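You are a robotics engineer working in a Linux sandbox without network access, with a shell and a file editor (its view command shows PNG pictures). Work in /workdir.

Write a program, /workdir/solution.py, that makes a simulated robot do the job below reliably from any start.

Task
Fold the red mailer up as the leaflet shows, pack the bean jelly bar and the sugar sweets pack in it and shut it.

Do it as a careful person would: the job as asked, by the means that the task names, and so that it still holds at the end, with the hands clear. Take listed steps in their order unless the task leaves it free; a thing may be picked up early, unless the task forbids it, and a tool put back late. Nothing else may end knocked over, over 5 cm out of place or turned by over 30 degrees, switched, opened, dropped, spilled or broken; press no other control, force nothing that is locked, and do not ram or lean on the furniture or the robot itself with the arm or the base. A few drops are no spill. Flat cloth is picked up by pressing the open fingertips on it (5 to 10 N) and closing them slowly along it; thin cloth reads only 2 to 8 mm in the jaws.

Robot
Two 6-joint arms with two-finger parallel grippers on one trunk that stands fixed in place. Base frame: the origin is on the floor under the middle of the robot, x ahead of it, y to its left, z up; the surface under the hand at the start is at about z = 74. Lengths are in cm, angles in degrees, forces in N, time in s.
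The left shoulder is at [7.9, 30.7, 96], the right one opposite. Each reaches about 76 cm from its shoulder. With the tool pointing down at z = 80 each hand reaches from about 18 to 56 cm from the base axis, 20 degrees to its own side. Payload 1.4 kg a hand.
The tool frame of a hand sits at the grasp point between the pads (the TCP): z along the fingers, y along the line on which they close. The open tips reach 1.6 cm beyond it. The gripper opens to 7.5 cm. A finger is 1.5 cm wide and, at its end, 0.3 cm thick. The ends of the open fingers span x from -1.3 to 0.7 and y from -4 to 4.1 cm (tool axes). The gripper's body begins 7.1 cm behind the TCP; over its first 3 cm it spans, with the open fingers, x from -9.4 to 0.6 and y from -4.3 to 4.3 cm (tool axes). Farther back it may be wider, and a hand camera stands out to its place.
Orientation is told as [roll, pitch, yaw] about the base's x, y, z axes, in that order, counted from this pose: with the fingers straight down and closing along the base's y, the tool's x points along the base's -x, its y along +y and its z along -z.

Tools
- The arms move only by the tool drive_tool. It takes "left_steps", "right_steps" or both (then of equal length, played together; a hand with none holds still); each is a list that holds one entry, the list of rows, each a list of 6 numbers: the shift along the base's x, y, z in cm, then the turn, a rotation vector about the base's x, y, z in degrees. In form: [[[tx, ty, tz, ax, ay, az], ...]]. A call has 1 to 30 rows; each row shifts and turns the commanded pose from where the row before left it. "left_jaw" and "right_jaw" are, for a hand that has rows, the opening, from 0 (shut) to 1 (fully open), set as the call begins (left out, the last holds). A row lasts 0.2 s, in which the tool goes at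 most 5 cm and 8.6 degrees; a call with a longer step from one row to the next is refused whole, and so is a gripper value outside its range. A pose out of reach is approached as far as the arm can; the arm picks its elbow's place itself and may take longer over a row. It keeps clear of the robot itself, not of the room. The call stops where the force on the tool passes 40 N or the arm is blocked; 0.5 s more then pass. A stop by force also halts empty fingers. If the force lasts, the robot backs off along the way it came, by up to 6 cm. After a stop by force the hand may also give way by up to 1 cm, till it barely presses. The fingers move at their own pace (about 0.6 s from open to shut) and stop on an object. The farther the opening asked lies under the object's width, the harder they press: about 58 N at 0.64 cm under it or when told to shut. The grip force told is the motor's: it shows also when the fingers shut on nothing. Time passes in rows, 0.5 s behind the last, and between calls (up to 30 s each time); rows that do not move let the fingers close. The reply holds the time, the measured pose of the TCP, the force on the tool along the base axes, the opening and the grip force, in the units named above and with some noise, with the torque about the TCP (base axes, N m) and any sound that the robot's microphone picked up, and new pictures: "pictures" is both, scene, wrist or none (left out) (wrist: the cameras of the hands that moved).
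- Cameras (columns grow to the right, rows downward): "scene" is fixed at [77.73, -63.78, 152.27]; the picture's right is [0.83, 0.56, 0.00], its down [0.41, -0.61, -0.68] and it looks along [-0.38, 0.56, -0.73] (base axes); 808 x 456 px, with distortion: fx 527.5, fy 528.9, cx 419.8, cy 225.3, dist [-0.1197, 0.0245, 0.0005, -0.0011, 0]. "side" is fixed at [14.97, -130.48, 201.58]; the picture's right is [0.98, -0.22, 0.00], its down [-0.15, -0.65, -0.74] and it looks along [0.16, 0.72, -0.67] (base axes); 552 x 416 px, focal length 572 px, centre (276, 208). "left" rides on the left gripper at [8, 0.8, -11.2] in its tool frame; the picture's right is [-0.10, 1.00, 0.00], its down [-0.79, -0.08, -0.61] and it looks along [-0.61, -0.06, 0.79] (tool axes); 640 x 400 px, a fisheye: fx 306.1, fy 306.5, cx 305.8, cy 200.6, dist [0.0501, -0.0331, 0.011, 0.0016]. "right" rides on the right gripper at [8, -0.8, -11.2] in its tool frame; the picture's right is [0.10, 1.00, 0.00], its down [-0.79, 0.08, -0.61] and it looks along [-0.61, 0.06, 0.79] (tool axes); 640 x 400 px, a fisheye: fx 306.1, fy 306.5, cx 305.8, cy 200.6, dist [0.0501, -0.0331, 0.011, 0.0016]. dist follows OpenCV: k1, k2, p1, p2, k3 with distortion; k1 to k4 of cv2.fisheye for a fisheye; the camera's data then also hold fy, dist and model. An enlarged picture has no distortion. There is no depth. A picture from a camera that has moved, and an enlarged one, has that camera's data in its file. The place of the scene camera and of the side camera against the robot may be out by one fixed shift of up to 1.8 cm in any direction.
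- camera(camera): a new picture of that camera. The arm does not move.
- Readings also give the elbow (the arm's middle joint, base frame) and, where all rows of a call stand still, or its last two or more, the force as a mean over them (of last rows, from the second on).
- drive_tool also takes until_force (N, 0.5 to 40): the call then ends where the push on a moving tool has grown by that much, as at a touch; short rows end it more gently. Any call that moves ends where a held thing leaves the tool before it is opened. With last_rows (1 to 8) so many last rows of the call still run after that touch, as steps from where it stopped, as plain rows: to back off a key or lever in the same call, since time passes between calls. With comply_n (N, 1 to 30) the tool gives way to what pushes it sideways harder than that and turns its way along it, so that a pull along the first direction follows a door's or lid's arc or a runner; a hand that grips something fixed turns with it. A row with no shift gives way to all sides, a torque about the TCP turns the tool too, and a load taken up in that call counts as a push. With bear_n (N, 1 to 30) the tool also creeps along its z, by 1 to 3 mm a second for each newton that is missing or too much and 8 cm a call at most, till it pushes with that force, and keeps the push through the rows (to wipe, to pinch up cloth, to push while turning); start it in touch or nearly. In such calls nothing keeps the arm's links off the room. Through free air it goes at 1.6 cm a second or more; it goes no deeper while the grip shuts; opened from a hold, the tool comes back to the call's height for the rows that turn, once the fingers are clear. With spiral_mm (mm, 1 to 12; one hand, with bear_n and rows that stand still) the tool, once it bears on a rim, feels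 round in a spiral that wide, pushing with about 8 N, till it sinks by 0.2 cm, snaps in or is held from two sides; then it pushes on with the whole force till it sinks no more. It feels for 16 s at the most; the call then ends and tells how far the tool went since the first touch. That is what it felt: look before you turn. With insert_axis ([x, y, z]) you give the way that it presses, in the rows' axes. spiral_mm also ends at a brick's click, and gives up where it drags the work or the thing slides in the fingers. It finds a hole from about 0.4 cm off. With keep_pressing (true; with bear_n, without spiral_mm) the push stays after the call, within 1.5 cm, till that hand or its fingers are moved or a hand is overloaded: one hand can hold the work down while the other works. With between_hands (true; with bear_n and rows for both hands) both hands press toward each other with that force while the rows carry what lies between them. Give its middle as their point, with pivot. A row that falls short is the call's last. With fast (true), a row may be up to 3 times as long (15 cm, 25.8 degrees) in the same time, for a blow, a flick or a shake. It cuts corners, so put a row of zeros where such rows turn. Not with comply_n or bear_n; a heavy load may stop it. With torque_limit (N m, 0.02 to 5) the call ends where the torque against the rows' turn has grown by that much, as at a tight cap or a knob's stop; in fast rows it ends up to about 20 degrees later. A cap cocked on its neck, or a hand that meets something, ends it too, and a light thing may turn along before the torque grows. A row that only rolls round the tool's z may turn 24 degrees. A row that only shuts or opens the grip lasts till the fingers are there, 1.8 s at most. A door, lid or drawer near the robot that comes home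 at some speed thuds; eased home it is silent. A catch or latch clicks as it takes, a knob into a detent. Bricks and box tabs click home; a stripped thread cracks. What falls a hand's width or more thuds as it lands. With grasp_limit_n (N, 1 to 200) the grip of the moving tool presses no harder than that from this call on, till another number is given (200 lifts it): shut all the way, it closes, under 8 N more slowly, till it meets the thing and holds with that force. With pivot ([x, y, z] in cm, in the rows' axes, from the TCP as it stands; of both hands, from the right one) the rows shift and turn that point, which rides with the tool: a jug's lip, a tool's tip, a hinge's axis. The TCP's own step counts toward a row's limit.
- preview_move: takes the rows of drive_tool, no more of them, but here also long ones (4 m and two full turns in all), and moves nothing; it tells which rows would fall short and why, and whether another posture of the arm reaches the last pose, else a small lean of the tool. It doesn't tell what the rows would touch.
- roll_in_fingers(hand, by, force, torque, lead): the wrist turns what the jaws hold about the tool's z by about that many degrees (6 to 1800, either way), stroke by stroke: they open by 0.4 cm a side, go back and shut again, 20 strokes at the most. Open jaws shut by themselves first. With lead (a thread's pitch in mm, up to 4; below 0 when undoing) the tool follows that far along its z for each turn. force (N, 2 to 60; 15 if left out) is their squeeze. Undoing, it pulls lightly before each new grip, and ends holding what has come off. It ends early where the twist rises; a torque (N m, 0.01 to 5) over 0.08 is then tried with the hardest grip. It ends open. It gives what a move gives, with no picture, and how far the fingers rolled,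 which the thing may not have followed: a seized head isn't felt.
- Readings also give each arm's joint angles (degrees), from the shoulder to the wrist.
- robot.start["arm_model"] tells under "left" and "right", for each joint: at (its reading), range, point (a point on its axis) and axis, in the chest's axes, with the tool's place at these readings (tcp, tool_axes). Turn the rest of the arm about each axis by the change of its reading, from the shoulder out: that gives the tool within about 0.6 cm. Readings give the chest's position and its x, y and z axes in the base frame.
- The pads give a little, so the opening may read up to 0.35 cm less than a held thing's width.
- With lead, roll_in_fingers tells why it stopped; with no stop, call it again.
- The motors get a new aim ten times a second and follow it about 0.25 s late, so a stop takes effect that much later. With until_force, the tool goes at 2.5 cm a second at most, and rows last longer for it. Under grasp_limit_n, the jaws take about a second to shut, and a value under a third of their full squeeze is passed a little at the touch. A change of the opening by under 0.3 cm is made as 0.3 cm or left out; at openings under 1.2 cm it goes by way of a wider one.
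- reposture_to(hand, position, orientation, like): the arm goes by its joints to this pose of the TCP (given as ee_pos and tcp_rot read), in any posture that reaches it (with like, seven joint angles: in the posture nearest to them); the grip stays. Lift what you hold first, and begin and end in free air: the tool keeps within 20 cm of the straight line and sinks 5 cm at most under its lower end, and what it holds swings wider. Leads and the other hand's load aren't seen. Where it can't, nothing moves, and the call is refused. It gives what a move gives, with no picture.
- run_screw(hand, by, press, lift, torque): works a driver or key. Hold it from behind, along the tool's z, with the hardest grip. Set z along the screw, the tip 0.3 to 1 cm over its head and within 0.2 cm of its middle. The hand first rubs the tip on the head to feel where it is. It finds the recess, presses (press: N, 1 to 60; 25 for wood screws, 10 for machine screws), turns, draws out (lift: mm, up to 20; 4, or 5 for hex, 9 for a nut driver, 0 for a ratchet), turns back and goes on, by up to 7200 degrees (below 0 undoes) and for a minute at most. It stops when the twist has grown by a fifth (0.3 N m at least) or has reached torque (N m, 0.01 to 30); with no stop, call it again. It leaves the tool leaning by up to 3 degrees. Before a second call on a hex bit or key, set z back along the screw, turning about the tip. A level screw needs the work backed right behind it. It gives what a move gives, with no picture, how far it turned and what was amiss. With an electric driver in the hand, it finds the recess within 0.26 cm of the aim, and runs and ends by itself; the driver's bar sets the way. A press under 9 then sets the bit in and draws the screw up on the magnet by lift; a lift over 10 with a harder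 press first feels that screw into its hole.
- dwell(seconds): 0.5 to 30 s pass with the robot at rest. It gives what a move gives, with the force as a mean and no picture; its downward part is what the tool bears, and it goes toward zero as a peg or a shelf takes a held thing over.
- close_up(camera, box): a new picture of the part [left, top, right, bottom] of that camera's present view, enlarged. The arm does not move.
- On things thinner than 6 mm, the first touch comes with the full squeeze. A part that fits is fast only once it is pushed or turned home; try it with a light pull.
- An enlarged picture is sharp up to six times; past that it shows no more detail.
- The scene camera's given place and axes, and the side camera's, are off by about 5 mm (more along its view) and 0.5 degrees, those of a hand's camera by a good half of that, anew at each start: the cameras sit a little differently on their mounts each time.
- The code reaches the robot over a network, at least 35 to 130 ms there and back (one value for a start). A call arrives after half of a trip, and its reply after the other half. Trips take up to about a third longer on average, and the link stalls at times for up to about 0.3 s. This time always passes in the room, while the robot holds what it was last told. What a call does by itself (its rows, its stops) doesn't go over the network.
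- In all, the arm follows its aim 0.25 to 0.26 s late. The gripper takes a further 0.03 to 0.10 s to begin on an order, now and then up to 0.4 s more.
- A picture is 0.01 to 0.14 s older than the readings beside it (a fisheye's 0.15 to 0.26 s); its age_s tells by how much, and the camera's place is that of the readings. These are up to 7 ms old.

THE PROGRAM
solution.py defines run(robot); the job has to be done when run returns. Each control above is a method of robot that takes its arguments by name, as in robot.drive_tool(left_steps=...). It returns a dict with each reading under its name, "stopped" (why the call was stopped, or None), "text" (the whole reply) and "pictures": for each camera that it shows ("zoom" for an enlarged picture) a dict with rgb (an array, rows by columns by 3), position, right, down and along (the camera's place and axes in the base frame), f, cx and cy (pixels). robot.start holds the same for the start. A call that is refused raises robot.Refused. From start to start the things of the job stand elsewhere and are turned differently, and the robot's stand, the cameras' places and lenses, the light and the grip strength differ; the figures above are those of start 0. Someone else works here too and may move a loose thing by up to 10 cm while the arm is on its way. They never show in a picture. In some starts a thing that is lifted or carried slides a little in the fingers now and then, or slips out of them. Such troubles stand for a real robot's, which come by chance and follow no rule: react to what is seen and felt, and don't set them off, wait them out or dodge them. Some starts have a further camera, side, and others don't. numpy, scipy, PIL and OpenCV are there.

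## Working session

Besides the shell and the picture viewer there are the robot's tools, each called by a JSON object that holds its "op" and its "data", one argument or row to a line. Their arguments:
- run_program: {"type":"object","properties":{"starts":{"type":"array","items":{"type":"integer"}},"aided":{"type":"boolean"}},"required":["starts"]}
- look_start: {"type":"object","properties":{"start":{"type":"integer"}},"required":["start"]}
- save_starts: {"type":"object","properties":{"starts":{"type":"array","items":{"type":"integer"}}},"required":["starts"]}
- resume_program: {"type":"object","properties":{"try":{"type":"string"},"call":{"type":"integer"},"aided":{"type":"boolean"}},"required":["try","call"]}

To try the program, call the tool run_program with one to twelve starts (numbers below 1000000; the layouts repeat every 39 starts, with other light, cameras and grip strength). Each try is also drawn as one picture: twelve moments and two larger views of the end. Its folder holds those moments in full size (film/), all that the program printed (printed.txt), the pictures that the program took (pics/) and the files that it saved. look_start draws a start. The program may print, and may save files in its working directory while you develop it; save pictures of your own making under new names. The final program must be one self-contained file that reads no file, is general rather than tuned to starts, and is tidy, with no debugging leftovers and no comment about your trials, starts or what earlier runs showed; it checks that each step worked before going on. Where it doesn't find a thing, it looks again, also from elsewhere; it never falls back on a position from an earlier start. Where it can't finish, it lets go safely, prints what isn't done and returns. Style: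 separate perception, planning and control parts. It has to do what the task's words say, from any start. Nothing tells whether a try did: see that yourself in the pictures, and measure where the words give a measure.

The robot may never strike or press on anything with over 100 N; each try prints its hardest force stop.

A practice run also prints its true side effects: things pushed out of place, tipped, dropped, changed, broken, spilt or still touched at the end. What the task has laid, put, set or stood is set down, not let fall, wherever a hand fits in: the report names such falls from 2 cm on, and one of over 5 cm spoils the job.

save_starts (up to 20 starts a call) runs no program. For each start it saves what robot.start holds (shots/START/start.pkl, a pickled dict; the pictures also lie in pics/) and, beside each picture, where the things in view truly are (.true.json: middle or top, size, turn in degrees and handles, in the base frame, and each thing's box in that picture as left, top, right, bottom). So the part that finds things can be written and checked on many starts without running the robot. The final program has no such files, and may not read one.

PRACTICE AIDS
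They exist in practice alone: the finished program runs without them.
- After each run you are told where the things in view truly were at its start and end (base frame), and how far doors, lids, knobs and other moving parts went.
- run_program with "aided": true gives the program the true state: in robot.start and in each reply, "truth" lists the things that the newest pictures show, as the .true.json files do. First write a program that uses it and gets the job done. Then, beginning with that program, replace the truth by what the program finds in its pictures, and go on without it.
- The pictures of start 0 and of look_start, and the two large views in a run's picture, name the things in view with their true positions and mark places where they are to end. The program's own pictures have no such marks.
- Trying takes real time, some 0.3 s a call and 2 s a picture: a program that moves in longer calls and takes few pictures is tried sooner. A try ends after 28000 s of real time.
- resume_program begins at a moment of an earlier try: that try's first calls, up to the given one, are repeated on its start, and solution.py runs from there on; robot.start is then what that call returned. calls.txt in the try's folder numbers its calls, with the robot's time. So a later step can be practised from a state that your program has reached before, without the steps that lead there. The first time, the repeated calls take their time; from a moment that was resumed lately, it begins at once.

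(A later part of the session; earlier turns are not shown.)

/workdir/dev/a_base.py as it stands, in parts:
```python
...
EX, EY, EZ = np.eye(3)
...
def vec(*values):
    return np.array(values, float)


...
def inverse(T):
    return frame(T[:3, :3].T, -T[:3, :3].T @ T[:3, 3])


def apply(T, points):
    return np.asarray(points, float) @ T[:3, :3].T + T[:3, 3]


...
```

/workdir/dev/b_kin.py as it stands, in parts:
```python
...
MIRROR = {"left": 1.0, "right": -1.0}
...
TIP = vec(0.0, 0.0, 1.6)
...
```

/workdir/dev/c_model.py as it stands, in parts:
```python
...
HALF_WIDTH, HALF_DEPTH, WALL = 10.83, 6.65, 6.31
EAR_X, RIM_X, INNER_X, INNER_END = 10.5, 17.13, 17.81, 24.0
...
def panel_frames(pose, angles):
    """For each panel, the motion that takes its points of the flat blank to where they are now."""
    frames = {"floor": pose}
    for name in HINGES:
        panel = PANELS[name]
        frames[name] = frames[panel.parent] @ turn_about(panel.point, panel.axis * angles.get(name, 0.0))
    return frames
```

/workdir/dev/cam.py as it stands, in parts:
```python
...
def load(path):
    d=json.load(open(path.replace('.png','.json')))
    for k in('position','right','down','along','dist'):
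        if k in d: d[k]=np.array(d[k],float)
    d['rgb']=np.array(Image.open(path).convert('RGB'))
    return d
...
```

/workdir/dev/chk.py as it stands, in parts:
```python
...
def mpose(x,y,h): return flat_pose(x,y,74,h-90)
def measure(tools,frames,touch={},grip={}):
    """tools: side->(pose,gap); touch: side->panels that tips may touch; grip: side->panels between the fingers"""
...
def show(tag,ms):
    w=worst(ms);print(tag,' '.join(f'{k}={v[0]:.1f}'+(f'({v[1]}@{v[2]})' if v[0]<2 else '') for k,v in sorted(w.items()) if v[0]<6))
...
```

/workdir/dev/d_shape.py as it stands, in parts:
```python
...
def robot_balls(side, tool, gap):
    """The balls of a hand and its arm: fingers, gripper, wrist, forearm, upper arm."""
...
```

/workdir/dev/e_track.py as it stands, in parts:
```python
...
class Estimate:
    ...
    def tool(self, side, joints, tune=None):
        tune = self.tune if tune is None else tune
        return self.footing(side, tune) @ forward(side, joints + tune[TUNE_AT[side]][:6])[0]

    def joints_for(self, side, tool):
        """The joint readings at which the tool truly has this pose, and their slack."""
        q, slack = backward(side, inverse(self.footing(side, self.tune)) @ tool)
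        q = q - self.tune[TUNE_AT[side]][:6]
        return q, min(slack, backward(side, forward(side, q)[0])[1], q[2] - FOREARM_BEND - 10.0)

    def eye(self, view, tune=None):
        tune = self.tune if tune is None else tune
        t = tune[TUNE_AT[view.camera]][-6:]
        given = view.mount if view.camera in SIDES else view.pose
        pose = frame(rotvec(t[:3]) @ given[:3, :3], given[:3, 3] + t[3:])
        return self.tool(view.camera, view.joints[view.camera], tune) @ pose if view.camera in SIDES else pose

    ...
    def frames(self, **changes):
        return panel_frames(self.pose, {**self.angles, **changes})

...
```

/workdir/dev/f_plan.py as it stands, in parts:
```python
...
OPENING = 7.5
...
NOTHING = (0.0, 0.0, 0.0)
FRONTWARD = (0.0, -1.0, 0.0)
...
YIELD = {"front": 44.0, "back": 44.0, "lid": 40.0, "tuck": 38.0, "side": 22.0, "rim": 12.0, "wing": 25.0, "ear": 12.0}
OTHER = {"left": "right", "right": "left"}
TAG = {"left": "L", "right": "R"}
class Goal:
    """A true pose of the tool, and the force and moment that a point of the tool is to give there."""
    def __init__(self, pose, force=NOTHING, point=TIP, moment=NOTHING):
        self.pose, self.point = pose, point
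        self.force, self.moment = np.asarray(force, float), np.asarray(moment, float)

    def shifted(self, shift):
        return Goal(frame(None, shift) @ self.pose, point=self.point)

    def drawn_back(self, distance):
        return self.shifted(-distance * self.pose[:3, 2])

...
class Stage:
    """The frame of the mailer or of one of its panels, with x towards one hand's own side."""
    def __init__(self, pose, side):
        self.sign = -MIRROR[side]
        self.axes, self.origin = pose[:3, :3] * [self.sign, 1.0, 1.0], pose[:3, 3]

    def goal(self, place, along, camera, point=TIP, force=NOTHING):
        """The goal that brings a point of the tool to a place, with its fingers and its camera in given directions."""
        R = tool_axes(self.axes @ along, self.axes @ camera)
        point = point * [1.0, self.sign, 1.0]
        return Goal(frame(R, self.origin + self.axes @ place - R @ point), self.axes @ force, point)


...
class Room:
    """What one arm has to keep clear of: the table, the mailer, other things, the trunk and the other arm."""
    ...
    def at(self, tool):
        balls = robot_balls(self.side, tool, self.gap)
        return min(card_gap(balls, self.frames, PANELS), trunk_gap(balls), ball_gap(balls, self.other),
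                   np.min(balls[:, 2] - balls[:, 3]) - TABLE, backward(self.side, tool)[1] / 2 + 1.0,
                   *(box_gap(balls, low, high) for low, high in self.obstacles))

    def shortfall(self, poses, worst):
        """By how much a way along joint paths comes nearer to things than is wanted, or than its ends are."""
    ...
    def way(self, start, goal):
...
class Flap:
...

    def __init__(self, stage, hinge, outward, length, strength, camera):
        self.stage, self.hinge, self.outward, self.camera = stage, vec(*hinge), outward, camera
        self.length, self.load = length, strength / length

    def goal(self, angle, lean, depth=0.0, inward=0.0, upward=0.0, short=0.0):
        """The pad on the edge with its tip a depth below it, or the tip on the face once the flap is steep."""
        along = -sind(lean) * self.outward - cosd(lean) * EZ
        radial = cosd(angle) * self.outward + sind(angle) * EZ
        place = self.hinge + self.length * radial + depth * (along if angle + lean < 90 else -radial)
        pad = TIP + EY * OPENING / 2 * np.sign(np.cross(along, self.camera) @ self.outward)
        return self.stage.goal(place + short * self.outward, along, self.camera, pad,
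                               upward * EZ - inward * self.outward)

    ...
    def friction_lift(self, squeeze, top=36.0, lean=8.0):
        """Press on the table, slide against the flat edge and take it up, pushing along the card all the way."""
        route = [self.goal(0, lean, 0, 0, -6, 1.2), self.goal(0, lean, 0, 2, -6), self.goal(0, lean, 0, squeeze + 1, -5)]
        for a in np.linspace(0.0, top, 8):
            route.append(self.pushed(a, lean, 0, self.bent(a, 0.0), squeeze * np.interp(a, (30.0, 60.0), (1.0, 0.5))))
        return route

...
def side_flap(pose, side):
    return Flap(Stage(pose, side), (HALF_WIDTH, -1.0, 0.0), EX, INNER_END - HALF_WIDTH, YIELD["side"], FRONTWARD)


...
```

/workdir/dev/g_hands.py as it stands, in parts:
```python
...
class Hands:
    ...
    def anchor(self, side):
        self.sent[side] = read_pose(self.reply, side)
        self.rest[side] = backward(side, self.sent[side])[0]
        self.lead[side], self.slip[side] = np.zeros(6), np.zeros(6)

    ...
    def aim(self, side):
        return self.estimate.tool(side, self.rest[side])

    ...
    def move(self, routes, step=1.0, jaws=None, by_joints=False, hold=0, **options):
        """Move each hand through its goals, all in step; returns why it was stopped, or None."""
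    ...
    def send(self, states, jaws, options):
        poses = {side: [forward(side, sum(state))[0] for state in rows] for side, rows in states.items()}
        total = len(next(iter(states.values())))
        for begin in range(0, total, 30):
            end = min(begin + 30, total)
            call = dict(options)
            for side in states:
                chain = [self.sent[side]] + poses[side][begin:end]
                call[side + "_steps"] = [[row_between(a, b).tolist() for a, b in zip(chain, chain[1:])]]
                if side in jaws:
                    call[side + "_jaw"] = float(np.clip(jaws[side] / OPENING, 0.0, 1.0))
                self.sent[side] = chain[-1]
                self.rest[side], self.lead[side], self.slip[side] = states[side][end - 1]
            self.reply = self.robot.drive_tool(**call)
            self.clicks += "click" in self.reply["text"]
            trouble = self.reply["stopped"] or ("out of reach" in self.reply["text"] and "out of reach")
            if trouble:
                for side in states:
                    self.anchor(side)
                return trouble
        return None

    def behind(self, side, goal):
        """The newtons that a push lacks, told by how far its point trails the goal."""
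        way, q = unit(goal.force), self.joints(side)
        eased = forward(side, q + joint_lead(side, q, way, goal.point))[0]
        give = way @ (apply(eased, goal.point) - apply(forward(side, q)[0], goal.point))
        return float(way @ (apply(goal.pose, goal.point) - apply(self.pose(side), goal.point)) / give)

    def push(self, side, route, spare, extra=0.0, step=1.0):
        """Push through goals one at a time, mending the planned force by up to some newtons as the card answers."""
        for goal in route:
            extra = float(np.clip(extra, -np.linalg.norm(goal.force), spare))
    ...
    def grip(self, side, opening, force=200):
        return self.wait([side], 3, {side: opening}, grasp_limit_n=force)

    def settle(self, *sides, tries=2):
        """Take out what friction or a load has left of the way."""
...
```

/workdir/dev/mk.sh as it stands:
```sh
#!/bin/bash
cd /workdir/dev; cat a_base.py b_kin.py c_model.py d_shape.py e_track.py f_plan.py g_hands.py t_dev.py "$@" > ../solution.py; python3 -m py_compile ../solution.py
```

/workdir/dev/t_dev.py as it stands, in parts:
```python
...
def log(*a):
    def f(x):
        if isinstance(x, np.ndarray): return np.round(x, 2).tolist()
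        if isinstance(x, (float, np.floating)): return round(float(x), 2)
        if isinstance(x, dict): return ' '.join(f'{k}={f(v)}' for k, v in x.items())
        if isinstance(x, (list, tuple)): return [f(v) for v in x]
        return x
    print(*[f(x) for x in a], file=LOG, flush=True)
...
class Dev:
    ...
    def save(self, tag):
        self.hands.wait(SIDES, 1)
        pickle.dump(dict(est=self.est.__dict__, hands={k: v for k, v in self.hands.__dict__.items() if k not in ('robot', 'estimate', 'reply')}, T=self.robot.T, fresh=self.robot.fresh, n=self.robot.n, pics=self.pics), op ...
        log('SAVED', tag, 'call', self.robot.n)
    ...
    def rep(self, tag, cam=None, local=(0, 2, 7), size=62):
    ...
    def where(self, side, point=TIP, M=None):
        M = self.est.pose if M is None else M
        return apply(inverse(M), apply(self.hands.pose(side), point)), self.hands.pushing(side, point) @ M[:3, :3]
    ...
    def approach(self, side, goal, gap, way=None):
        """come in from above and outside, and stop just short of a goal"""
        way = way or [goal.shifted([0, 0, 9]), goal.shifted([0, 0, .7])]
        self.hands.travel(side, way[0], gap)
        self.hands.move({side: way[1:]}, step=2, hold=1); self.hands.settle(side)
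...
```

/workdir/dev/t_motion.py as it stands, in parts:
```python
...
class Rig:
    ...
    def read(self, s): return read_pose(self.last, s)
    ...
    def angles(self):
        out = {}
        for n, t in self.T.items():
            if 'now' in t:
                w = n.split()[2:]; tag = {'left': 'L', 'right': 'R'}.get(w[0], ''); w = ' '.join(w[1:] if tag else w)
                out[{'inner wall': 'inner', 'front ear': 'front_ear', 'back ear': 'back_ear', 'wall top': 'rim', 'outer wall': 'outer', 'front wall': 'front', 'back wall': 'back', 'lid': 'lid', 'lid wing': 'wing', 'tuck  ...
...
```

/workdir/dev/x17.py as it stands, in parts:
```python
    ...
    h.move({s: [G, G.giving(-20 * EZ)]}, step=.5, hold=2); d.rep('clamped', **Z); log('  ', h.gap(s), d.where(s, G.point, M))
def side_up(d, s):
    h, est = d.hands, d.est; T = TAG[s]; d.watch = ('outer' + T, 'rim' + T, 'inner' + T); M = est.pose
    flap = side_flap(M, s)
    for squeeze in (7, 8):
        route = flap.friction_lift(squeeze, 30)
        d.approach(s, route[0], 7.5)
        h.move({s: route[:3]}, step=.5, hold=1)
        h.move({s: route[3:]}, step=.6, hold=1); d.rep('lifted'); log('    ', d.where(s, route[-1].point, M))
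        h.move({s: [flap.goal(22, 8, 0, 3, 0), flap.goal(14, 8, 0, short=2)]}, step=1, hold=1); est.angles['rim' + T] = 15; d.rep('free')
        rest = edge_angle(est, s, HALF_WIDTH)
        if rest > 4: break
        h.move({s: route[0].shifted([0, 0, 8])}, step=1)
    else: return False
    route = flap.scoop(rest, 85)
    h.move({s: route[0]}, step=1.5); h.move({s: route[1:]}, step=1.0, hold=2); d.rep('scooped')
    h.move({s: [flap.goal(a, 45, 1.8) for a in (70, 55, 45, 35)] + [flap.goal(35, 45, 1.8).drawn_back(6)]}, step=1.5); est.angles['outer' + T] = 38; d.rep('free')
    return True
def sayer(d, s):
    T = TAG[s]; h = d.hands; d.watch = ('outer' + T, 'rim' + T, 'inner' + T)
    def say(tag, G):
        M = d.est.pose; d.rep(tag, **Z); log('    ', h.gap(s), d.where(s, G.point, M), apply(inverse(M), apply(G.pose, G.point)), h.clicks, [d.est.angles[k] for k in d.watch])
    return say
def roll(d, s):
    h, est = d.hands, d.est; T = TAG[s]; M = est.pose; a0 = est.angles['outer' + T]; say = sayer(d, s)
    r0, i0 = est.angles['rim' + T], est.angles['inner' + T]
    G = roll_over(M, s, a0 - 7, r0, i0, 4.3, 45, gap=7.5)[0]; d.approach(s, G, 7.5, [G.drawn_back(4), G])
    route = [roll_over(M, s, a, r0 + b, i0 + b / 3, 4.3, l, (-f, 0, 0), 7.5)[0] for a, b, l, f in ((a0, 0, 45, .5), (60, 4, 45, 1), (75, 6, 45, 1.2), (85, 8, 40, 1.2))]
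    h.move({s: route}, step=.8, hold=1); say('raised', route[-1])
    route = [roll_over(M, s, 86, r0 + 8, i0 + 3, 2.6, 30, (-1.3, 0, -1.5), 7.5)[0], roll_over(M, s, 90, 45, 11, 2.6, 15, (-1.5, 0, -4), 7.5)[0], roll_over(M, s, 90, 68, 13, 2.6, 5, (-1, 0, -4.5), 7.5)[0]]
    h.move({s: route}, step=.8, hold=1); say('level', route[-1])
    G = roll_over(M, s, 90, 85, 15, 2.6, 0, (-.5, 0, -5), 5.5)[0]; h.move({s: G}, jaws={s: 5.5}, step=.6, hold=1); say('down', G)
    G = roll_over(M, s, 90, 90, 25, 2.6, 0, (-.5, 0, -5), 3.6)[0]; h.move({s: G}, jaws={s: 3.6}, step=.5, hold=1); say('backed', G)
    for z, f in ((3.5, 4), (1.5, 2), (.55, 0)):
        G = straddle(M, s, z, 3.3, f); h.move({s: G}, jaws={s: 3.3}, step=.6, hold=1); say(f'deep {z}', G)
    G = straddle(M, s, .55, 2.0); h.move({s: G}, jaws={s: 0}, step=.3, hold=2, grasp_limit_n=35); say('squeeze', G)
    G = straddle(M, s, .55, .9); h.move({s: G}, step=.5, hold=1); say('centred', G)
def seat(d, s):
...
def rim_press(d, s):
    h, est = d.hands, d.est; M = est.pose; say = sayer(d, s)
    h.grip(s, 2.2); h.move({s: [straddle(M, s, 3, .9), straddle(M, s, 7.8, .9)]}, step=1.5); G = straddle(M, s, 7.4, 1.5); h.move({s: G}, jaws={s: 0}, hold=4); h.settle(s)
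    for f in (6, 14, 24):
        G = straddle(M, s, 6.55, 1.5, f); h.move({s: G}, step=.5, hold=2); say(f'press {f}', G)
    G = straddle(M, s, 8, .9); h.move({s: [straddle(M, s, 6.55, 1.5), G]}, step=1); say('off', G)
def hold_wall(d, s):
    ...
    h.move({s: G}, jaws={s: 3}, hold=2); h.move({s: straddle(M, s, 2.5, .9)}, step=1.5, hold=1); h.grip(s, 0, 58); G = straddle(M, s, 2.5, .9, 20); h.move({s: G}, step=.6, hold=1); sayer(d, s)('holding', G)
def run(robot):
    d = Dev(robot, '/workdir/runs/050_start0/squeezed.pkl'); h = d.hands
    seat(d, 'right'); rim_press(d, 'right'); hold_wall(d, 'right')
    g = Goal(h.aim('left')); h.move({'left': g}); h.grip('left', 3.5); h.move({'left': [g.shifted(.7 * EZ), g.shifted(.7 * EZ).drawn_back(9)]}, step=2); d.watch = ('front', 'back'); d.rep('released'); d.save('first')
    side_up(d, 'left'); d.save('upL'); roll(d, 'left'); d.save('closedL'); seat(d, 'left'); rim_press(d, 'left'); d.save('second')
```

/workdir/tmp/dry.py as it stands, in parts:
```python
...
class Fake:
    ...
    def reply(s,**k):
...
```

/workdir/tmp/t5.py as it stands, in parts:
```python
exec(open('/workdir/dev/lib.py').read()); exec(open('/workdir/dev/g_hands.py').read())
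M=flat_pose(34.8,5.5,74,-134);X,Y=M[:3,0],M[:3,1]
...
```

View /workdir/tmp/a.png

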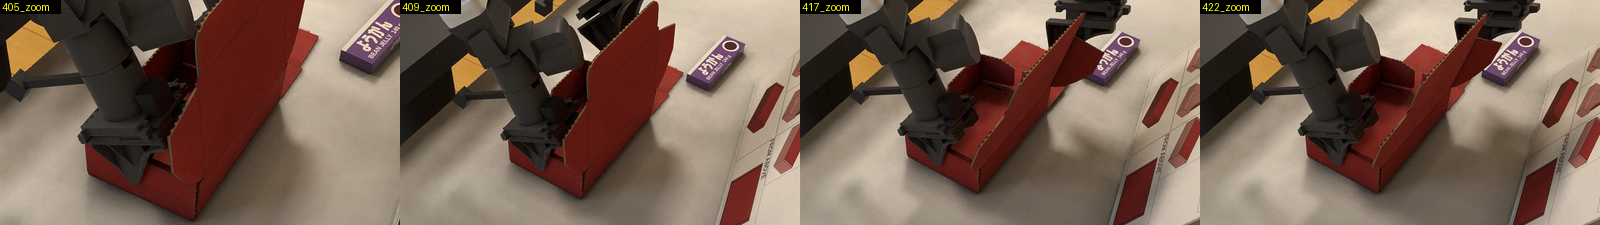

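```bash
cd /workdir; cat > tmp/p11.py <<'E'
exec(open('/workdir/dev/chk.py').read())
S=pickle.load(open('runs/054_start0/first.pkl','rb'));est=Estimate();est.__dict__.update(S['est']);H=S['hands']
M=est.pose;s='left';F=est.frames()
print(est.angles)
start=est.tool(s,H['rest'][s]);other=robot_balls('right',est.tool('right',H['rest']['right']),.9)
route=side_flap(M,s).friction_lift(7,30)
room=Room(est,s,7.5,other,())
G=route[0].shifted([0,0,9]);way=room.way(start,G)
print('start',apply(inverse(M),start[:3,3]),room.at(start))
for g in way+[route[0].shifted([0,0,z]) for z in (6,3,0)]+route[1::3]:
    print(apply(inverse(M),apply(g.pose,route[0].point)),round(room.at(g.pose),1),est.joints_for(s,g.pose)); show('',[measure({s:(g.pose,7.5)},F,{s:['innerL','rimL','outerL']})])
print(room.shortfall([start]+[g.pose for g in way],99))
E
python3 tmp/p11.py; python3 - <<'E'
import pickle,numpy as np
m=pickle.load(open('/workdir/runs/054_start0/meta.pkl','rb'))
for e in m:
    if e['n'] in (355,363,368): print(e['n'],e['reply']['left_ee_pos'],e['reply']['left_tcp_rot'],e['reply']['left_joint angles'],e['reply']['left_ft_force'])
E
```

```text
{'front': 87.2, 'back': 86.4, 'lid': 7.1, 'tuck': 0.6, 'front_earR': 89.6, 'back_earR': 89.6, 'outerR': 90.0, 'rimR': 93.6, 'innerR': 86.9, 'wingR': 1.3, 'front_earL': 77.0, 'back_earL': 75.8, 'outerL': 0.0, 'rimL': -0.0, 'innerL': 0.1, 'wingL': -1.4}
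start [-11.23  -6.67  10.22] 2.315285448675777
[-24.98  -6.36  14.69] 8.0 (array([ 21.12,  -2.  , 124.23,  35.54,  97.08,  17.51]), 50.734643949278976)
 
[-26.91  -2.46  12.9 ] 5.0 (array([ 9.32, 22.89, 97.25, 55.19, 84.4 , 12.23]), 31.17070711710572)
 lcard=5.2 lslack=3.8
[-25.2  -1.    9. ] 1.5 (array([11.14, 30.79, 94.99, 50.91, 83.66, 14.27]), 35.45518088160978)
 lcard=1.5(wingL:25@0) lslack=4.4
[-25.2  -1.    6. ] 1.4 (array([11.16, 33.59, 97.99, 45.11, 83.66, 14.29]), 41.25721303966294)
 lcard=1.5(wingL:25@0) lslack=5.1
[-25.2  -1.    3. ] 1.4 (array([ 11.18,  36.95, 100.2 ,  39.54,  83.66,  14.31]), 46.826280202276536)
 lcard=1.5(wingL:25@0) lslack=5.8
[-25.2  -1.    0. ] -0.1 (array([ 11.2 ,  40.81, 101.63,  34.24,  83.66,  14.33]), 52.122795305861814)
 lcard=2.7 ltable=6.0
[-24.  -1.   0.] -0.3 (array([ 12.93,  41.12, 101.02,  34.29,  83.69,  16.07]), 52.07569348687143)
 lcard=1.7(wingL:25@0) ltable=6.0
[-23.96  -1.     0.98] 0.7 (array([ 12.97,  39.82, 100.62,  35.99,  83.7 ,  16.12]), 50.376463969501685)
 lcard=1.1(wingL:25@0)
[-23.41  -1.     3.88] -0.3 (array([13.73, 36.44, 98.68, 41.2 , 83.71, 16.88]), 45.16727482453959)
 lcard=-0.3(wingL:25@0) lslack=5.6
[-22.24  -1.     6.58] -0.7 (array([15.37, 34.03, 95.74, 46.32, 83.76, 18.54]), 40.04281888587708)
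 lcard=-0.8(wingL:25@0) lslack=4.9
2.353672812205332e-14
355 [42.8, 4.5, 89.89] [-18.9, -49.0, 16.3] [40.6, 13.5, 0.0, 121.5, -1.8, 114.9, 37.3] [4.8, -2.9, -1.2]
363 [48.2, 11.46, 86.34] [-18.8, -13.0, 14.4] [17.5, 34.9, 0.0, 87.5, 36.8, 80.7, 31.4] [0.2, 5.2, -4.0]
368 [48.61, 15.8, 84.21] [-16.2, -15.6, 11.4] [13.1, 34.6, 0.0, 92.7, 32.0, 81.5, 23.8] [1.0, -0.7, 0.1]
```

```bash
cd /workdir; python3 - <<'E'
import pickle,numpy as np
m=pickle.load(open('/workdir/runs/049_start0/meta.pkl','rb'))
for e in m:
    if e['n'] in (295,297,299,301): print(e['n'],e['reply']['left_ee_pos'],e['reply']['left_tcp_rot'],e['reply']['left_ft_force'])
E
```

```text
295 [39.29, 9.27, 76.01] [-2.4, -32.9, 4.1] [0.7, 0.0, 19.0]
297 [39.29, 9.27, 76.01] [-2.4, -32.9, 4.1] [-0.1, 0.9, 19.1]
299 [40.13, 9.01, 76.62] [-3.1, -35.0, 4.9] [0.9, 1.5, 1.9]
301 [39.86, 9.11, 76.49] [-2.9, -34.2, 4.8] [0.4, 0.2, 1.3]
```

```bash
cd /workdir; python3 - <<'E'
p='dev/g_hands.py';s=open(p).read()
s=s.replace('''            if trouble:
                for side in states:
                    self.anchor(side)
                return trouble
        return None
''','''            if trouble:
                for side in states:
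                    self.anchor(side)
                if self.reply["stopped"] and len(states) == 1:
                    self.bear_again(OTHER[next(iter(states))])
                return trouble
        return None

    def bear_again(self, side):
        """A stop takes the lead off the resting hand too; give it back."""
        rest, lead, slip = self.rest[side], self.lead[side], self.slip[side]
        self.anchor(side)
        if np.any(lead):
            start = self.rest[side]
            self.send({side: [(start + (rest - start) * s, lead * s, slip * s) for s in np.linspace(0.2, 1.0, 5)]}, {}, {})
''')
open(p,'w').write(s)
p='dev/f_plan.py';s=open(p).read()
s=s.replace('''    def __init__(self, stage, hinge, outward, length, strength, camera):
        self.stage, self.hinge, self.outward, self.camera = stage, vec(*hinge), outward, camera
''','''    def __init__(self, stage, hinge, outward, length, strength, camera, tilt=0.0):
        self.stage, self.hinge, self.outward, self.camera, self.tilt = stage, vec(*hinge), outward, vec(*camera), tilt
''')
s=s.replace('''        return self.stage.goal(place + short * self.outward, along, self.camera, pad,
                               upward * EZ - inward * self.outward)''','''        return self.stage.goal(place + short * self.outward, along - self.tilt * self.camera, self.camera,
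                               pad + 0.5 * EX * (self.tilt > 0), upward * EZ - inward * self.outward)''')
s=s.replace("(HALF_WIDTH, -1.0, 0.0), EX, INNER_END - HALF_WIDTH, YIELD[\"side\"], FRONTWARD)","(HALF_WIDTH, -0.8, 0.0), EX, INNER_END - HALF_WIDTH, YIELD[\"side\"], FRONTWARD, 0.35)")
open(p,'w').write(s)
p='dev/x17.py';s=open(p).read()
s=s[:s.index('def run(robot)')]+'''def run(robot):
    d = Dev(robot, '/workdir/runs/048_start0/clamped.pkl'); h = d.hands
    roll(d, 'right')
    if not seat(d, 'right'): return
    rim_press(d, 'right'); hold_wall(d, 'right')
    g = Goal(h.aim('left')); h.move({'left': g}); h.grip('left', 3.5); h.move({'left': [g.shifted(.7 * EZ), g.shifted(.7 * EZ).drawn_back(9)]}, step=2); d.watch = ('front', 'back'); d.rep('released'); d.save('first')
    if not side_up(d, 'left'): return
    d.save('upL'); roll(d, 'left'); d.save('closedL')
    if not seat(d, 'left'): return
    rim_press(d, 'left'); d.save('second')
'''
s=s.replace("for f in (6, 14, 24):","for f in (14,):")
open(p,'w').write(s)
E
python3 tmp/p11.py | tail -12; dev/mk.sh x17.py
```

```text
 lcard=2.3
[-25.2  -0.8   0. ] 0.1 (array([ 12.68,  28.05, 124.57,   4.91,  87.87,  17.84]), 50.399503416373676)
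 lcard=2.5
[-24.   -0.8   0. ] -0.1 (array([ 14.68,  28.41, 123.92,   5.07,  88.56,  19.71]), 51.04454978194477)
 lcard=1.6(wingL:25@0)
[-23.96  -0.8    0.98] 0.8 (array([ 14.73,  26.74, 123.49,   7.18,  88.58,  19.76]), 51.48429658797308)
 lcard=1.4(wingL:25@0)
[-23.41  -0.8    3.88] 0.9 (array([ 15.6 ,  22.37, 121.42,  13.57,  88.88,  20.58]), 53.54998182144348)
 lcard=0.9(wingL:25@0)
[-22.24  -0.8    6.58] 0.6 (array([ 17.49,  19.2 , 118.36,  19.72,  89.54,  22.35]), 56.61240672543566)
 lcard=0.6(wingL:25@0)
2.353672812205332e-14
```

{"op": "resume_program", "data": {
  "try": "048_start0",
  "call": 278,
  "aided": true
}}

```text
start 0: the program ran to its end; ended at 809 s after 116 calls; force stops 0; side effects: gift left front ear is still touched; gift right side is still touched; gift right inner is still touched; picture: runs/055_start0/film.png
truly, at the start (base frame, cm): red mailer middle [33.7, -12.4, 74.1], turned -80.0 degrees; bean jelly bar middle [48.9, 19.3, 74.9], turned 72.0 degrees; red mailer inside top [34.1, -12.3, 74.3], turned -80.0 degrees; sugar sweets pack middle [55.3, -33.0, 74.9], turned 94.0 degrees; red mailer right inner wall middle [37.3, -33.0, 74.1], turned to 0.0 degrees (shut 90.0, open 0.0); red mailer right front ear middle [26.5, -27.4, 74.1], turned to -0.0 degrees (shut 90.0, open 0.0); red mailer right wall top middle [36.7, -29.6, 74.1], turned to 0.0 degrees (shut 90.0, open 0.0); red mailer right outer wall middle [36.1, -26.2, 74.1], turned to 0.0 degrees (shut 90.0, open 0.0); red mailer left inner wall middle [30.0, 8.2, 74.1], turned to 0.0 degrees (shut 90.0, open 0.0); red mailer left wall top middle [30.6, 4.8, 74.1], turned to 0.0 degrees (shut 90.0, open 0.0); red mailer right back ear middle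 [45.5, -24.0, 74.1], turned to 0.0 degrees (shut 90.0, open 0.0); red mailer left outer wall middle [31.2, 1.4, 74.1], turned to 0.0 degrees (shut 90.0, open 0.0); red mailer left back ear middle [40.9, 2.5, 74.1], turned to 0.0 degrees (shut 90.0, open 0.0); red mailer front wall middle [24.0, -14.1, 74.1], turned to 0.0 degrees (shut 90.0, open 0.0)
truly, at the end (base frame, cm): red mailer middle [40.4, -0.7, 74.1], turned -88.0 degrees; bean jelly bar middle [51.7, 27.9, 74.9], turned 86.0 degrees; red mailer inside top [40.8, -0.7, 74.3], turned -88.0 degrees; sugar sweets pack middle [55.3, -33.0, 74.9], turned 94.0 degrees; red mailer right outer wall middle [40.7, -11.6, 77.3], turned to 89.6 degrees (shut 90.0, open 0.0); red mailer right inner wall middle [40.7, -10.9, 77.3], turned to 86.5 degrees (shut 90.0, open 0.0); red mailer right wall top middle [40.7, -11.3, 80.4], turned to 94.0 degrees (shut 90.0, open 0.0); red mailer left front ear middle [36.5, 9.6, 77.1], turned to 90.0 degrees (shut 90.0, open 0.0); red mailer right front ear middle [37.1, -11.4, 77.1], turned to 89.6 degrees (shut 90.0, open 0.0); red mailer right back ear middle [44.4, -11.1, 77.3], turned to 89.6 degrees (shut 90.0, open 0.0); red mailer left back ear middle [43.9, 10.6, 77.3], turned to 75.8 degrees (shut 90.0, open 0.0); red mailer left outer wall middle [39.9, 13.3, 74.2], turned to 0.0 degrees (shut 90.0, open 0.0); red mailer left inner wall middle [39.9, 15.9, 77.9], turned to 1.0 degrees (shut 90.0, open 0.0); red mailer left wall top middle [39.9, 16.3, 74.5], turned to 95.8 degrees (shut 90.0, open 0.0); red mailer left lid wing middle [46.4, 11.5, 87.1], turned to -1.5 degrees (shut 90.0, open 0.0); red mailer right lid wing middle [47.0, -12.6, 87.1], turned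 to 1.3 degrees (shut 90.0, open 0.0)
truly, parts that move: red mailer right inner wall turns from 90 (shut) to 0 (open) degrees: 0 at the start, 0 to 110.7 on the way, 86.5 at the end; red mailer right front ear turns from 90 (shut) to 0 (open) degrees: -0 at the start, -0 to 92 on the way, 89.6 at the end; red mailer right wall top turns from 90 (shut) to 0 (open) degrees: 0 at the start, 0 to 98.9 on the way, 94 at the end; red mailer right outer wall turns from 90 (shut) to 0 (open) degrees: 0 at the start, 0 to 90.4 on the way, 89.6 at the end; red mailer left inner wall turns from 90 (shut) to 0 (open) degrees: 0 at the start, -2.9 to 14.2 on the way, 1 at the end; red mailer left wall top turns from 90 (shut) to 0 (open) degrees: 0 at the start, 0 to 160.2 on the way, 95.8 at the end; red mailer right back ear turns from 90 (shut) to 0 (open) degrees: 0 at the start, 0 to 90 on the way, 89.6 at the end; red mailer left outer wall turns from 90 (shut) to 0 (open) degrees: 0 at the start, -13.2 to 19.1 on the way, 0 at the end
```

```bash
cd /workdir; cat runs/055_start0/log.txt
```

```text
[284] raised: [39.9, -0.9, 74.0, 2.2, 0.0] front=84.1 back=86.5 lid=9.4 front_earR=88.8 back_earR=89.1 outerR=85.5 rimR=23.1 innerR=3.9 front_earL=86.0 back_earL=86.7
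     7.42 [[9.69, -0.74, 11.44], [-4.34, 1.78, -3.02]] [9.57, -1.0, 11.04] 0 [85.5, 23.1, 3.9]
[286] level: [39.9, -0.9, 74.0, 2.2, 0.0] outerR=90.4 rimR=70.8 innerR=17.7
     7.42 [[8.25, -1.11, 6.95], [-2.97, 1.39, -8.94]] [7.64, -0.94, 7.21] 0 [90.4, 70.8, 17.7]
[288] down: [39.9, -0.9, 74.0, 2.2, 0.0] front_earR=91.6 rimR=89.8
     5.51 [[8.19, -0.99, 6.09], [-1.77, 1.22, -8.93]] [7.57, -0.92, 6.16] 0 [90.4, 89.8, 17.7]
[290] backed: [39.9, -0.9, 74.0, 2.2, 0.0] front=86.3 rimR=98.8 innerR=20.2
     3.62 [[7.81, -0.82, 5.29], [-0.78, 0.84, -7.8]] [7.73, -0.95, 5.44] 0 [90.3, 98.8, 20.2]
[292] deep 3.5: [39.9, -0.9, 74.0, 2.2, 0.0] innerR=43.9
     3.32 [[9.49, -0.18, 3.35], [-0.09, 0.3, -4.55]] [9.3, -0.25, 3.5] 0 [90.4, 98.9, 43.9]
[294] deep 1.5: [39.9, -0.9, 74.0, 2.2, 0.0] innerR=54.6
     3.32 [[9.48, 0.22, 1.79], [-0.41, 0.55, -4.52]] [9.3, -0.25, 1.5] 0 [90.3, 98.8, 54.6]
[296] deep 0.55: [39.9, -0.9, 74.0, 2.2, 0.0] front_earR=89.8 innerR=57.6
     3.32 [[9.46, 0.39, 1.09], [-0.42, -0.11, -1.45]] [9.31, -0.26, 0.55] 0 [90.2, 98.7, 57.6]
[298] squeeze: [39.9, -0.8, 74.0, 2.3, 0.0] rimR=70.0 innerR=110.1
     0.92 [[10.43, 0.32, 1.09], [-0.87, 0.68, -3.13]] [9.96, -0.26, 0.55] 0 [90.0, 70.0, 110.1]
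[300] centred: [39.9, -0.8, 74.0, 2.3, 0.0] 
     0.86 [[10.67, 0.41, 1.11], [-0.61, 1.03, -4.7]] [10.55, -0.29, 0.55] 0 [90.0, 70.0, 110.1]
  [304] heard: click, click
[305] seat 16: [39.9, -0.8, 74.0, 2.3, 0.0] rimR=80.8 innerR=99.5
     0.92 [[11.11, -0.66, 0.31], [0.68, -4.67, -13.46]] [10.5, -0.3, 2.5] 1 [89.7, 80.8, 99.5]
[313] press 14: [39.9, -0.8, 74.0, 2.3, 0.0] rimR=94.0 innerR=86.4
     0.0 [[10.44, -0.49, 6.63], [-0.32, 0.8, -15.95]] [10.2, -0.3, 6.55] 1 [90.4, 94.0, 86.4]
[315] off: [39.9, -0.8, 74.0, 2.3, 0.0] 
     0.0 [[10.87, -0.06, 7.84], [-0.46, 0.71, -2.31]] [10.5, -0.29, 8.0] 1 [89.6, 92.9, 86.5]
[320] holding: [39.9, -0.8, 74.0, 2.3, 0.0] 
     0.86 [[10.94, -0.26, 2.39], [-0.32, -0.19, -19.43]] [10.5, -0.3, 2.5] 1 [89.6, 92.9, 87.6]
[327] released (unseen ['back']): [39.9, -0.8, 74.0, 2.4, 0.0] front_earL=77.0 back_earL=75.8
SAVED first call 328
[335] lifted: [40.0, -0.8, 74.0, 2.2, 0.0] rimL=3.8 innerL=-1.6 wingL=-1.5
     [[-18.93, -0.6, 6.76], [1.96, 1.7, -5.49]]
[337] free: [40.0, -0.8, 74.0, 2.2, 0.0] 
[345] lifted: [40.0, -0.8, 74.0, 2.2, 0.0] outerL=11.6 rimL=39.4 innerL=14.2
     [[-19.78, -0.84, 6.57], [3.96, 1.56, -5.44]]
[347] free: [40.0, -0.8, 74.0, 2.2, 0.0] front=87.7 outerL=-0.2 rimL=16.5 innerL=0.7
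[353] scooped (unseen ['outerL', 'rimL', 'innerL']): [40.0, -0.9, 74.0, 2.0, 0.0] lid=7.0
[358] free (unseen ['outerL']): [40.0, -0.9, 74.0, 2.1, 0.0] outerL=38 rimL=22.6 innerL=-1.0
SAVED upL call 359
[365] raised: [40.1, -0.8, 74.0, 2.2, 0.0] outerL=19.1 rimL=84.4 innerL=10.5
     7.51 [[-9.49, -0.45, 10.77], [1.54, -0.61, 0.76]] [-9.23, -1.0, 10.89] 1 [19.1, 84.4, 10.5]
[367] level: [40.1, -0.8, 74.0, 2.3, 0.0] outerL=13.2 rimL=71.1 innerL=6.0
     7.51 [[-9.29, -2.02, 5.5], [2.14, -0.14, -2.54]] [-7.64, -1.04, 7.21] 1 [13.2, 71.1, 6.0]
[369] down: [40.1, -0.8, 74.0, 2.3, 0.0] rimL=93.1 innerL=8.9
     5.51 [[-9.83, -2.04, 4.46], [2.89, 0.43, -4.75]] [-7.56, -1.0, 6.16] 1 [12.8, 93.1, 8.9]
[371] backed: [40.1, -0.9, 74.0, 2.2, 0.0] rimL=116.5
     3.65 [[-10.32, -2.03, 3.86], [3.37, 0.65, -5.4]] [-7.73, -1.0, 5.44] 1 [14.3, 116.5, 9.5]
[373] deep 3.5: [40.1, -0.9, 74.0, 2.2, 0.0] front_earL=85.5 back_earL=85.5 outerL=2.1 rimL=139.1
     3.38 [[-12.12, -1.98, 2.2], [3.08, 1.75, -5.22]] [-9.32, -0.29, 3.5] 1 [2.1, 139.1, 8.7]
[375] deep 1.5: [40.0, -0.9, 74.0, 2.2, 0.0] front_earL=91.0 back_earL=91.0 outerL=-0.0 rimL=150.3 innerL=6.5
     3.4 [[-11.87, -1.93, 1.49], [3.74, 5.42, -11.66]] [-9.31, -0.29, 1.5] 1 [-0.0, 150.3, 6.5]
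[377] deep 0.55: [40.0, -0.9, 74.0, 2.2, 0.0] rimL=153.3 innerL=4.1
     3.43 [[-11.86, -1.84, 1.4], [4.5, 7.6, -14.95]] [-9.31, -0.28, 0.55] 1 [-0.0, 153.3, 4.1]
[379] squeeze: [40.1, -0.9, 74.0, 2.1, 0.0] front_earL=89.5 outerL=-2.7 rimL=159.9 innerL=-2.9
     3.0 [[-11.96, -1.7, 1.61], [4.41, 9.13, -19.7]] [-9.96, -0.27, 0.55] 1 [-2.7, 159.9, -2.9]
[381] centred: [40.1, -0.9, 74.0, 2.1, 0.0] back_earL=89.4
     2.94 [[-12.03, -1.74, 1.67], [4.04, 9.48, -20.48]] [-10.53, -0.34, 0.55] 1 [-3.5, 160.2, -2.9]
SAVED closedL call 382
[387] seat 16: [40.3, -0.8, 74.0, 1.6, 0.0] front_earL=91.6 back_earL=92.0 outerL=-4.6 innerL=2.0
     2.4 [[-11.98, -2.42, 1.04], [-0.19, 0.71, -28.41]] [-10.5, -0.3, 2.5] 1 [-4.6, 159.2, 2.0]
[393] seat 20: [40.4, -0.7, 74.0, 1.7, 0.0] front_earL=88.3 back_earL=75.8 outerL=0.0 rimL=95.8
     0.24 [[-11.01, -1.4, 1.6], [-0.13, 0.2, -27.26]] [-10.4, -0.63, 2.5] 1 [0.0, 95.8, 1.0]
```

```bash
cd /workdir; python3 - <<'E'
p='dev/f_plan.py';s=open(p).read()
s=s.replace('''    def __init__(self, stage, hinge, outward, length, strength, camera, tilt=0.0):
        self.stage, self.hinge, self.outward, self.camera, self.tilt = stage, vec(*hinge), outward, vec(*camera), tilt
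''','''    def __init__(self, stage, hinge, outward, length, strength, camera):
        self.stage, self.hinge, self.outward, self.camera = stage, vec(*hinge), outward, camera
''')
s=s.replace('''        return self.stage.goal(place + short * self.outward, along - self.tilt * self.camera, self.camera,
                               pad + 0.5 * EX * (self.tilt > 0), upward * EZ - inward * self.outward)''','''        return self.stage.goal(place + short * self.outward, along, self.camera, pad,
                               upward * EZ - inward * self.outward)''')
s=s.replace("(HALF_WIDTH, -0.8, 0.0), EX, INNER_END - HALF_WIDTH, YIELD[\"side\"], FRONTWARD, 0.35)","(HALF_WIDTH, -1.0, 0.0), EX, INNER_END - HALF_WIDTH, YIELD[\"side\"], FRONTWARD)")
s+='''

def under_side(pose, side, place, force=NOTHING):
    """The outer fingertip at a place under the side flap, the hand leaning far out."""
    return Stage(pose, side).goal(place, (-1.0, 0.15, -1.0), FRONTWARD, TIP - EY * OPENING / 2, force)


def raise_side(pose, side, outer, rim, load):
    flap = panel_frames(np.eye(4), {"outerR": outer, "rimR": rim + 12.0 * load, "innerR": 6.0 * load})["innerR"]
    return under_side(pose, side, apply(flap, (INNER_END - 2.2, -1.0, 0.0)), 1.8 * load * flap[:3, 2])
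'''
open(p,'w').write(s)
p='dev/x17.py';s=open(p).read()
a=s.index('def side_up');b=s.index('def sayer')
s=s[:a]+'''def side_up(d, s):
    h, est = d.hands, d.est; T = TAG[s]; d.watch = ('outer' + T, 'rim' + T, 'inner' + T); M = est.pose
    flap = side_flap(M, s)
    for squeeze in (8, 9.5):
        route = flap.friction_lift(squeeze, 30, 14)
        d.approach(s, route[0], 7.5)
        h.move({s: route[:3]}, step=.5, hold=1)
        h.move({s: route[3:]}, step=.6, hold=1); d.rep('lifted'); log('    ', d.where(s, route[-1].point, M))
        h.move({s: [flap.goal(22, 14, 0, 3, 0), flap.goal(14, 14, 0, short=2)]}, step=1, hold=1); est.angles['rim' + T] = 15; d.rep('free')
        if est.angles['rim' + T] > 9: break
        h.move({s: route[0].shifted([0, 0, 8])}, step=1)
    else: return False
    r = est.angles['rim' + T]
    h.move({s: [under_side(M, s, (26, -1, 2.5)), under_side(M, s, (25, -1, .45))]}, step=1.5, hold=1); h.settle(s)
    h.move({s: [under_side(M, s, (21.8, -1, .45))] + [raise_side(M, s, a, r, 1) for a in (0, 12, 25, 40, 55, 72)]}, step=1.0, hold=2); d.rep('scooped'); log('    ', d.where(s, TIP + EY * 3.75 * MIRROR[s], M))
    h.move({s: [raise_side(M, s, a, r, u) for a, u in ((60, .5), (45, .2), (25, 0))] + [raise_side(M, s, 25, r, 0).drawn_back(6)]}, step=1.5); est.angles['outer' + T] = 33; d.rep('free')
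    return True
'''+s[b:]
s=s[:s.index('def run(robot)')]+'''def run(robot):
    d = Dev(robot, '/workdir/runs/055_start0/first.pkl'); h = d.hands
    if not side_up(d, 'left'): return
    d.save('upL'); roll(d, 'left'); d.save('closedL')
    if not seat(d, 'left'): return
    rim_press(d, 'left'); d.save('second')
'''
s=s.replace("say('raised', route[-1])","say('raised', route[-1])\n    if est.angles['outer' + T] < 25: raise SystemExit")
open(p,'w').write(s)
E
cat > tmp/p11.py <<'E'
exec(open('/workdir/dev/chk.py').read())
M=mpose(40,-.8,2);s='left';base=dict(front=88,back=88,lid=7,front_earL=77,back_earL=76)
show('lift',[measure({s:(g.pose,7.5)},panel_frames(M,base),{s:['innerL']}) for g in side_flap(M,s).friction_lift(8,30,14)])
show('under',[measure({s:(under_side(M,s,p).pose,7.5)},panel_frames(M,{**base,'rimL':15}),{s:['innerL']}) for p in ((26,-1,2.5),(25,-1,.45))])
show('raise',[measure({s:(raise_side(M,s,a,15,1).pose,7.5)},panel_frames(M,{**base,'outerL':a,'rimL':27,'innerL':6}),{s:['innerL']}) for a in (12,25,40,55,72)])
print(apply(inverse(M),apply(raise_side(M,s,72,15,1).pose,[TIP+3.75*EY,TIP-3.75*EY])),raise_side(M,s,72,15,1).point)
E
python3 tmp/p11.py; dev/mk.sh x17.py
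```

```text
lift lcard=0.1(wingL:25@10) lslack=5.6 ltable=5.7
under lslack=5.3 ltable=3.9
raise lcard=0.6(innerL:3@0) lslack=5.5
[[-11.76  -1.    10.67]
 [ -6.46  -1.    15.98]] [0.   3.75 1.6 ]
```

{"op": "resume_program", "data": {
  "try": "055_start0",
  "call": 328,
  "aided": true
}}

```text
start 0: the program ran to its end; ended at 733 s after 20 calls; force stops 0; side effects: gift right side is still touched; gift right inner is still touched; picture: runs/056_start0/film.png
truly, at the start (base frame, cm): red mailer middle [33.7, -12.4, 74.1], turned -80.0 degrees; bean jelly bar middle [48.9, 19.3, 74.9], turned 72.0 degrees; red mailer inside top [34.1, -12.3, 74.3], turned -80.0 degrees; sugar sweets pack middle [55.3, -33.0, 74.9], turned 94.0 degrees; red mailer right inner wall middle [37.3, -33.0, 74.1], turned to 0.0 degrees (shut 90.0, open 0.0); red mailer right front ear middle [26.5, -27.4, 74.1], turned to -0.0 degrees (shut 90.0, open 0.0); red mailer right wall top middle [36.7, -29.6, 74.1], turned to 0.0 degrees (shut 90.0, open 0.0); red mailer right outer wall middle [36.1, -26.2, 74.1], turned to 0.0 degrees (shut 90.0, open 0.0); red mailer left inner wall middle [30.0, 8.2, 74.1], turned to 0.0 degrees (shut 90.0, open 0.0); red mailer left wall top middle [30.6, 4.8, 74.1], turned to 0.0 degrees (shut 90.0, open 0.0); red mailer right back ear middle [45.5, -24.0, 74.1], turned to 0.0 degrees (shut 90.0, open 0.0); red mailer left outer wall middle [31.2, 1.4, 74.1], turned to 0.0 degrees (shut 90.0, open 0.0); red mailer left back ear middle [40.9, 2.5, 74.1], turned to 0.0 degrees (shut 90.0, open 0.0); red mailer front wall middle [24.0, -14.1, 74.1], turned to 0.0 degrees (shut 90.0, open 0.0)
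truly, at the end (base frame, cm): red mailer middle [40.1, -0.9, 74.2], turned -88.0 degrees; bean jelly bar middle [51.7, 27.9, 74.9], turned 86.0 degrees; red mailer inside top [40.5, -0.9, 74.3], turned -88.0 degrees; sugar sweets pack middle [55.3, -33.0, 74.9], turned 94.0 degrees; red mailer right outer wall middle [40.5, -11.8, 77.3], turned to 89.6 degrees (shut 90.0, open 0.0); red mailer right inner wall middle [40.5, -11.1, 77.3], turned to 86.6 degrees (shut 90.0, open 0.0); red mailer right wall top middle [40.5, -11.5, 80.4], turned to 93.9 degrees (shut 90.0, open 0.0); red mailer right front ear middle [36.7, -11.6, 77.3], turned to 89.6 degrees (shut 90.0, open 0.0); red mailer right back ear middle [44.3, -11.3, 77.3], turned to 89.6 degrees (shut 90.0, open 0.0); red mailer left inner wall middle [39.3, 20.0, 74.2], turned to -0.9 degrees (shut 90.0, open 0.0); red mailer left wall top middle [39.5, 16.5, 74.2], turned to 1.3 degrees (shut 90.0, open 0.0); red mailer right lid wing middle [46.8, -12.8, 87.1], turned to 1.3 degrees (shut 90.0, open 0.0); red mailer front wall middle [33.3, -1.2, 77.3], turned to 87.6 degrees (shut 90.0, open 0.0); red mailer left lid wing middle [46.0, 11.3, 87.1], turned to -1.4 degrees (shut 90.0, open 0.0); red mailer back wall middle [46.9, -0.7, 77.3], turned to 87.3 degrees (shut 90.0, open 0.0); red mailer left outer wall middle [39.6, 13.0, 74.2], turned to -0.7 degrees (shut 90.0, open 0.0)
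truly, parts that move: red mailer right inner wall turns from 90 (shut) to 0 (open) degrees: 0 at the start, 0 to 110.7 on the way, 86.6 at the end; red mailer right front ear turns from 90 (shut) to 0 (open) degrees: -0 at the start, -0 to 92 on the way, 89.6 at the end; red mailer right wall top turns from 90 (shut) to 0 (open) degrees: 0 at the start, 0 to 98.9 on the way, 93.9 at the end; red mailer right outer wall turns from 90 (shut) to 0 (open) degrees: 0 at the start, 0 to 90.4 on the way, 89.6 at the end; red mailer left inner wall turns from 90 (shut) to 0 (open) degrees: 0 at the start, -0.9 to 14.6 on the way, -0.9 at the end; red mailer left wall top turns from 90 (shut) to 0 (open) degrees: 0 at the start, -0.7 to 16.1 on the way, 1.3 at the end; red mailer right back ear turns from 90 (shut) to 0 (open) degrees: 0 at the start, 0 to 90 on the way, 89.6 at the end; red mailer left outer wall turns from 90 (shut) to 0 (open) degrees: 0 at the start, -0.9 to 10.1 on the way, -0.7 at the end
```

```bash
cd /workdir; cat runs/056_start0/log.txt
```

```text
[335] lifted: [40.0, -0.9, 74.3, 2.2, 1.8] front=87.2 back=86.6 lid=9.4 front_earR=90.0 back_earR=90.0 outerR=90.4 rimR=94.1 innerR=86.4 front_earL=77.0 back_earL=75.8 outerL=10.1 rimL=14.0 innerL=13.3
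     [[-22.03, -0.92, 6.13], [7.48, -0.15, -6.09]]
[337] free: [40.0, -0.9, 74.0, 2.2, 0.0] outerL=-0.3 rimL=-0.7 innerL=-0.7
[345] lifted: [40.1, -1.0, 74.3, 2.2, 1.5] outerL=8.4 rimL=16.1 innerL=14.6 wingL=-1.5
     [[-21.9, -0.71, 5.9], [8.37, -0.41, -6.06]]
[347] free: [40.1, -0.9, 74.0, 2.2, 0.0] outerL=-0.9 rimL=1.3 innerL=-0.9
```

```bash
cd /workdir; python3 - <<'E'
p='dev/x17.py';s=open(p).read()
a=s.index('def side_up');b=s.index('def sayer')
s=s[:a]+'''def side_up(d, s):
    h, est = d.hands, d.est; T = TAG[s]; d.watch = ('outer' + T, 'rim' + T, 'inner' + T); M = est.pose
    route = side_flap(M, s).friction_lift(7.5, 26, 14); r = 8
    d.approach(s, route[0], 7.5)
    h.move({s: route[:3]}, step=.5, hold=1)
    h.move({s: route[3:]}, step=.6, hold=1); d.rep('lifted'); log('    ', d.where(s, route[-1].point, M))
    h.move({s: raise_side(M, s, 22, r, 1)}, step=.8, hold=1); d.rep('under'); log('    ', d.where(s, route[-1].point, M))
    h.move({s: [raise_side(M, s, a, r, 1) for a in (40, 55, 72)]}, step=1.0, hold=2); d.rep('scooped'); log('    ', d.where(s, route[-1].point, M))
    h.move({s: [raise_side(M, s, a, r, u) for a, u in ((60, .5), (45, .2), (25, 0))] + [raise_side(M, s, 25, r, 0).drawn_back(6)]}, step=1.5); est.angles['outer' + T] = 33; d.rep('free')
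    return est.angles['outer' + T] > 15
'''+s[b:]
open(p,'w').write(s)
E
dev/mk.sh x17.py
```

```text
(no output)
```

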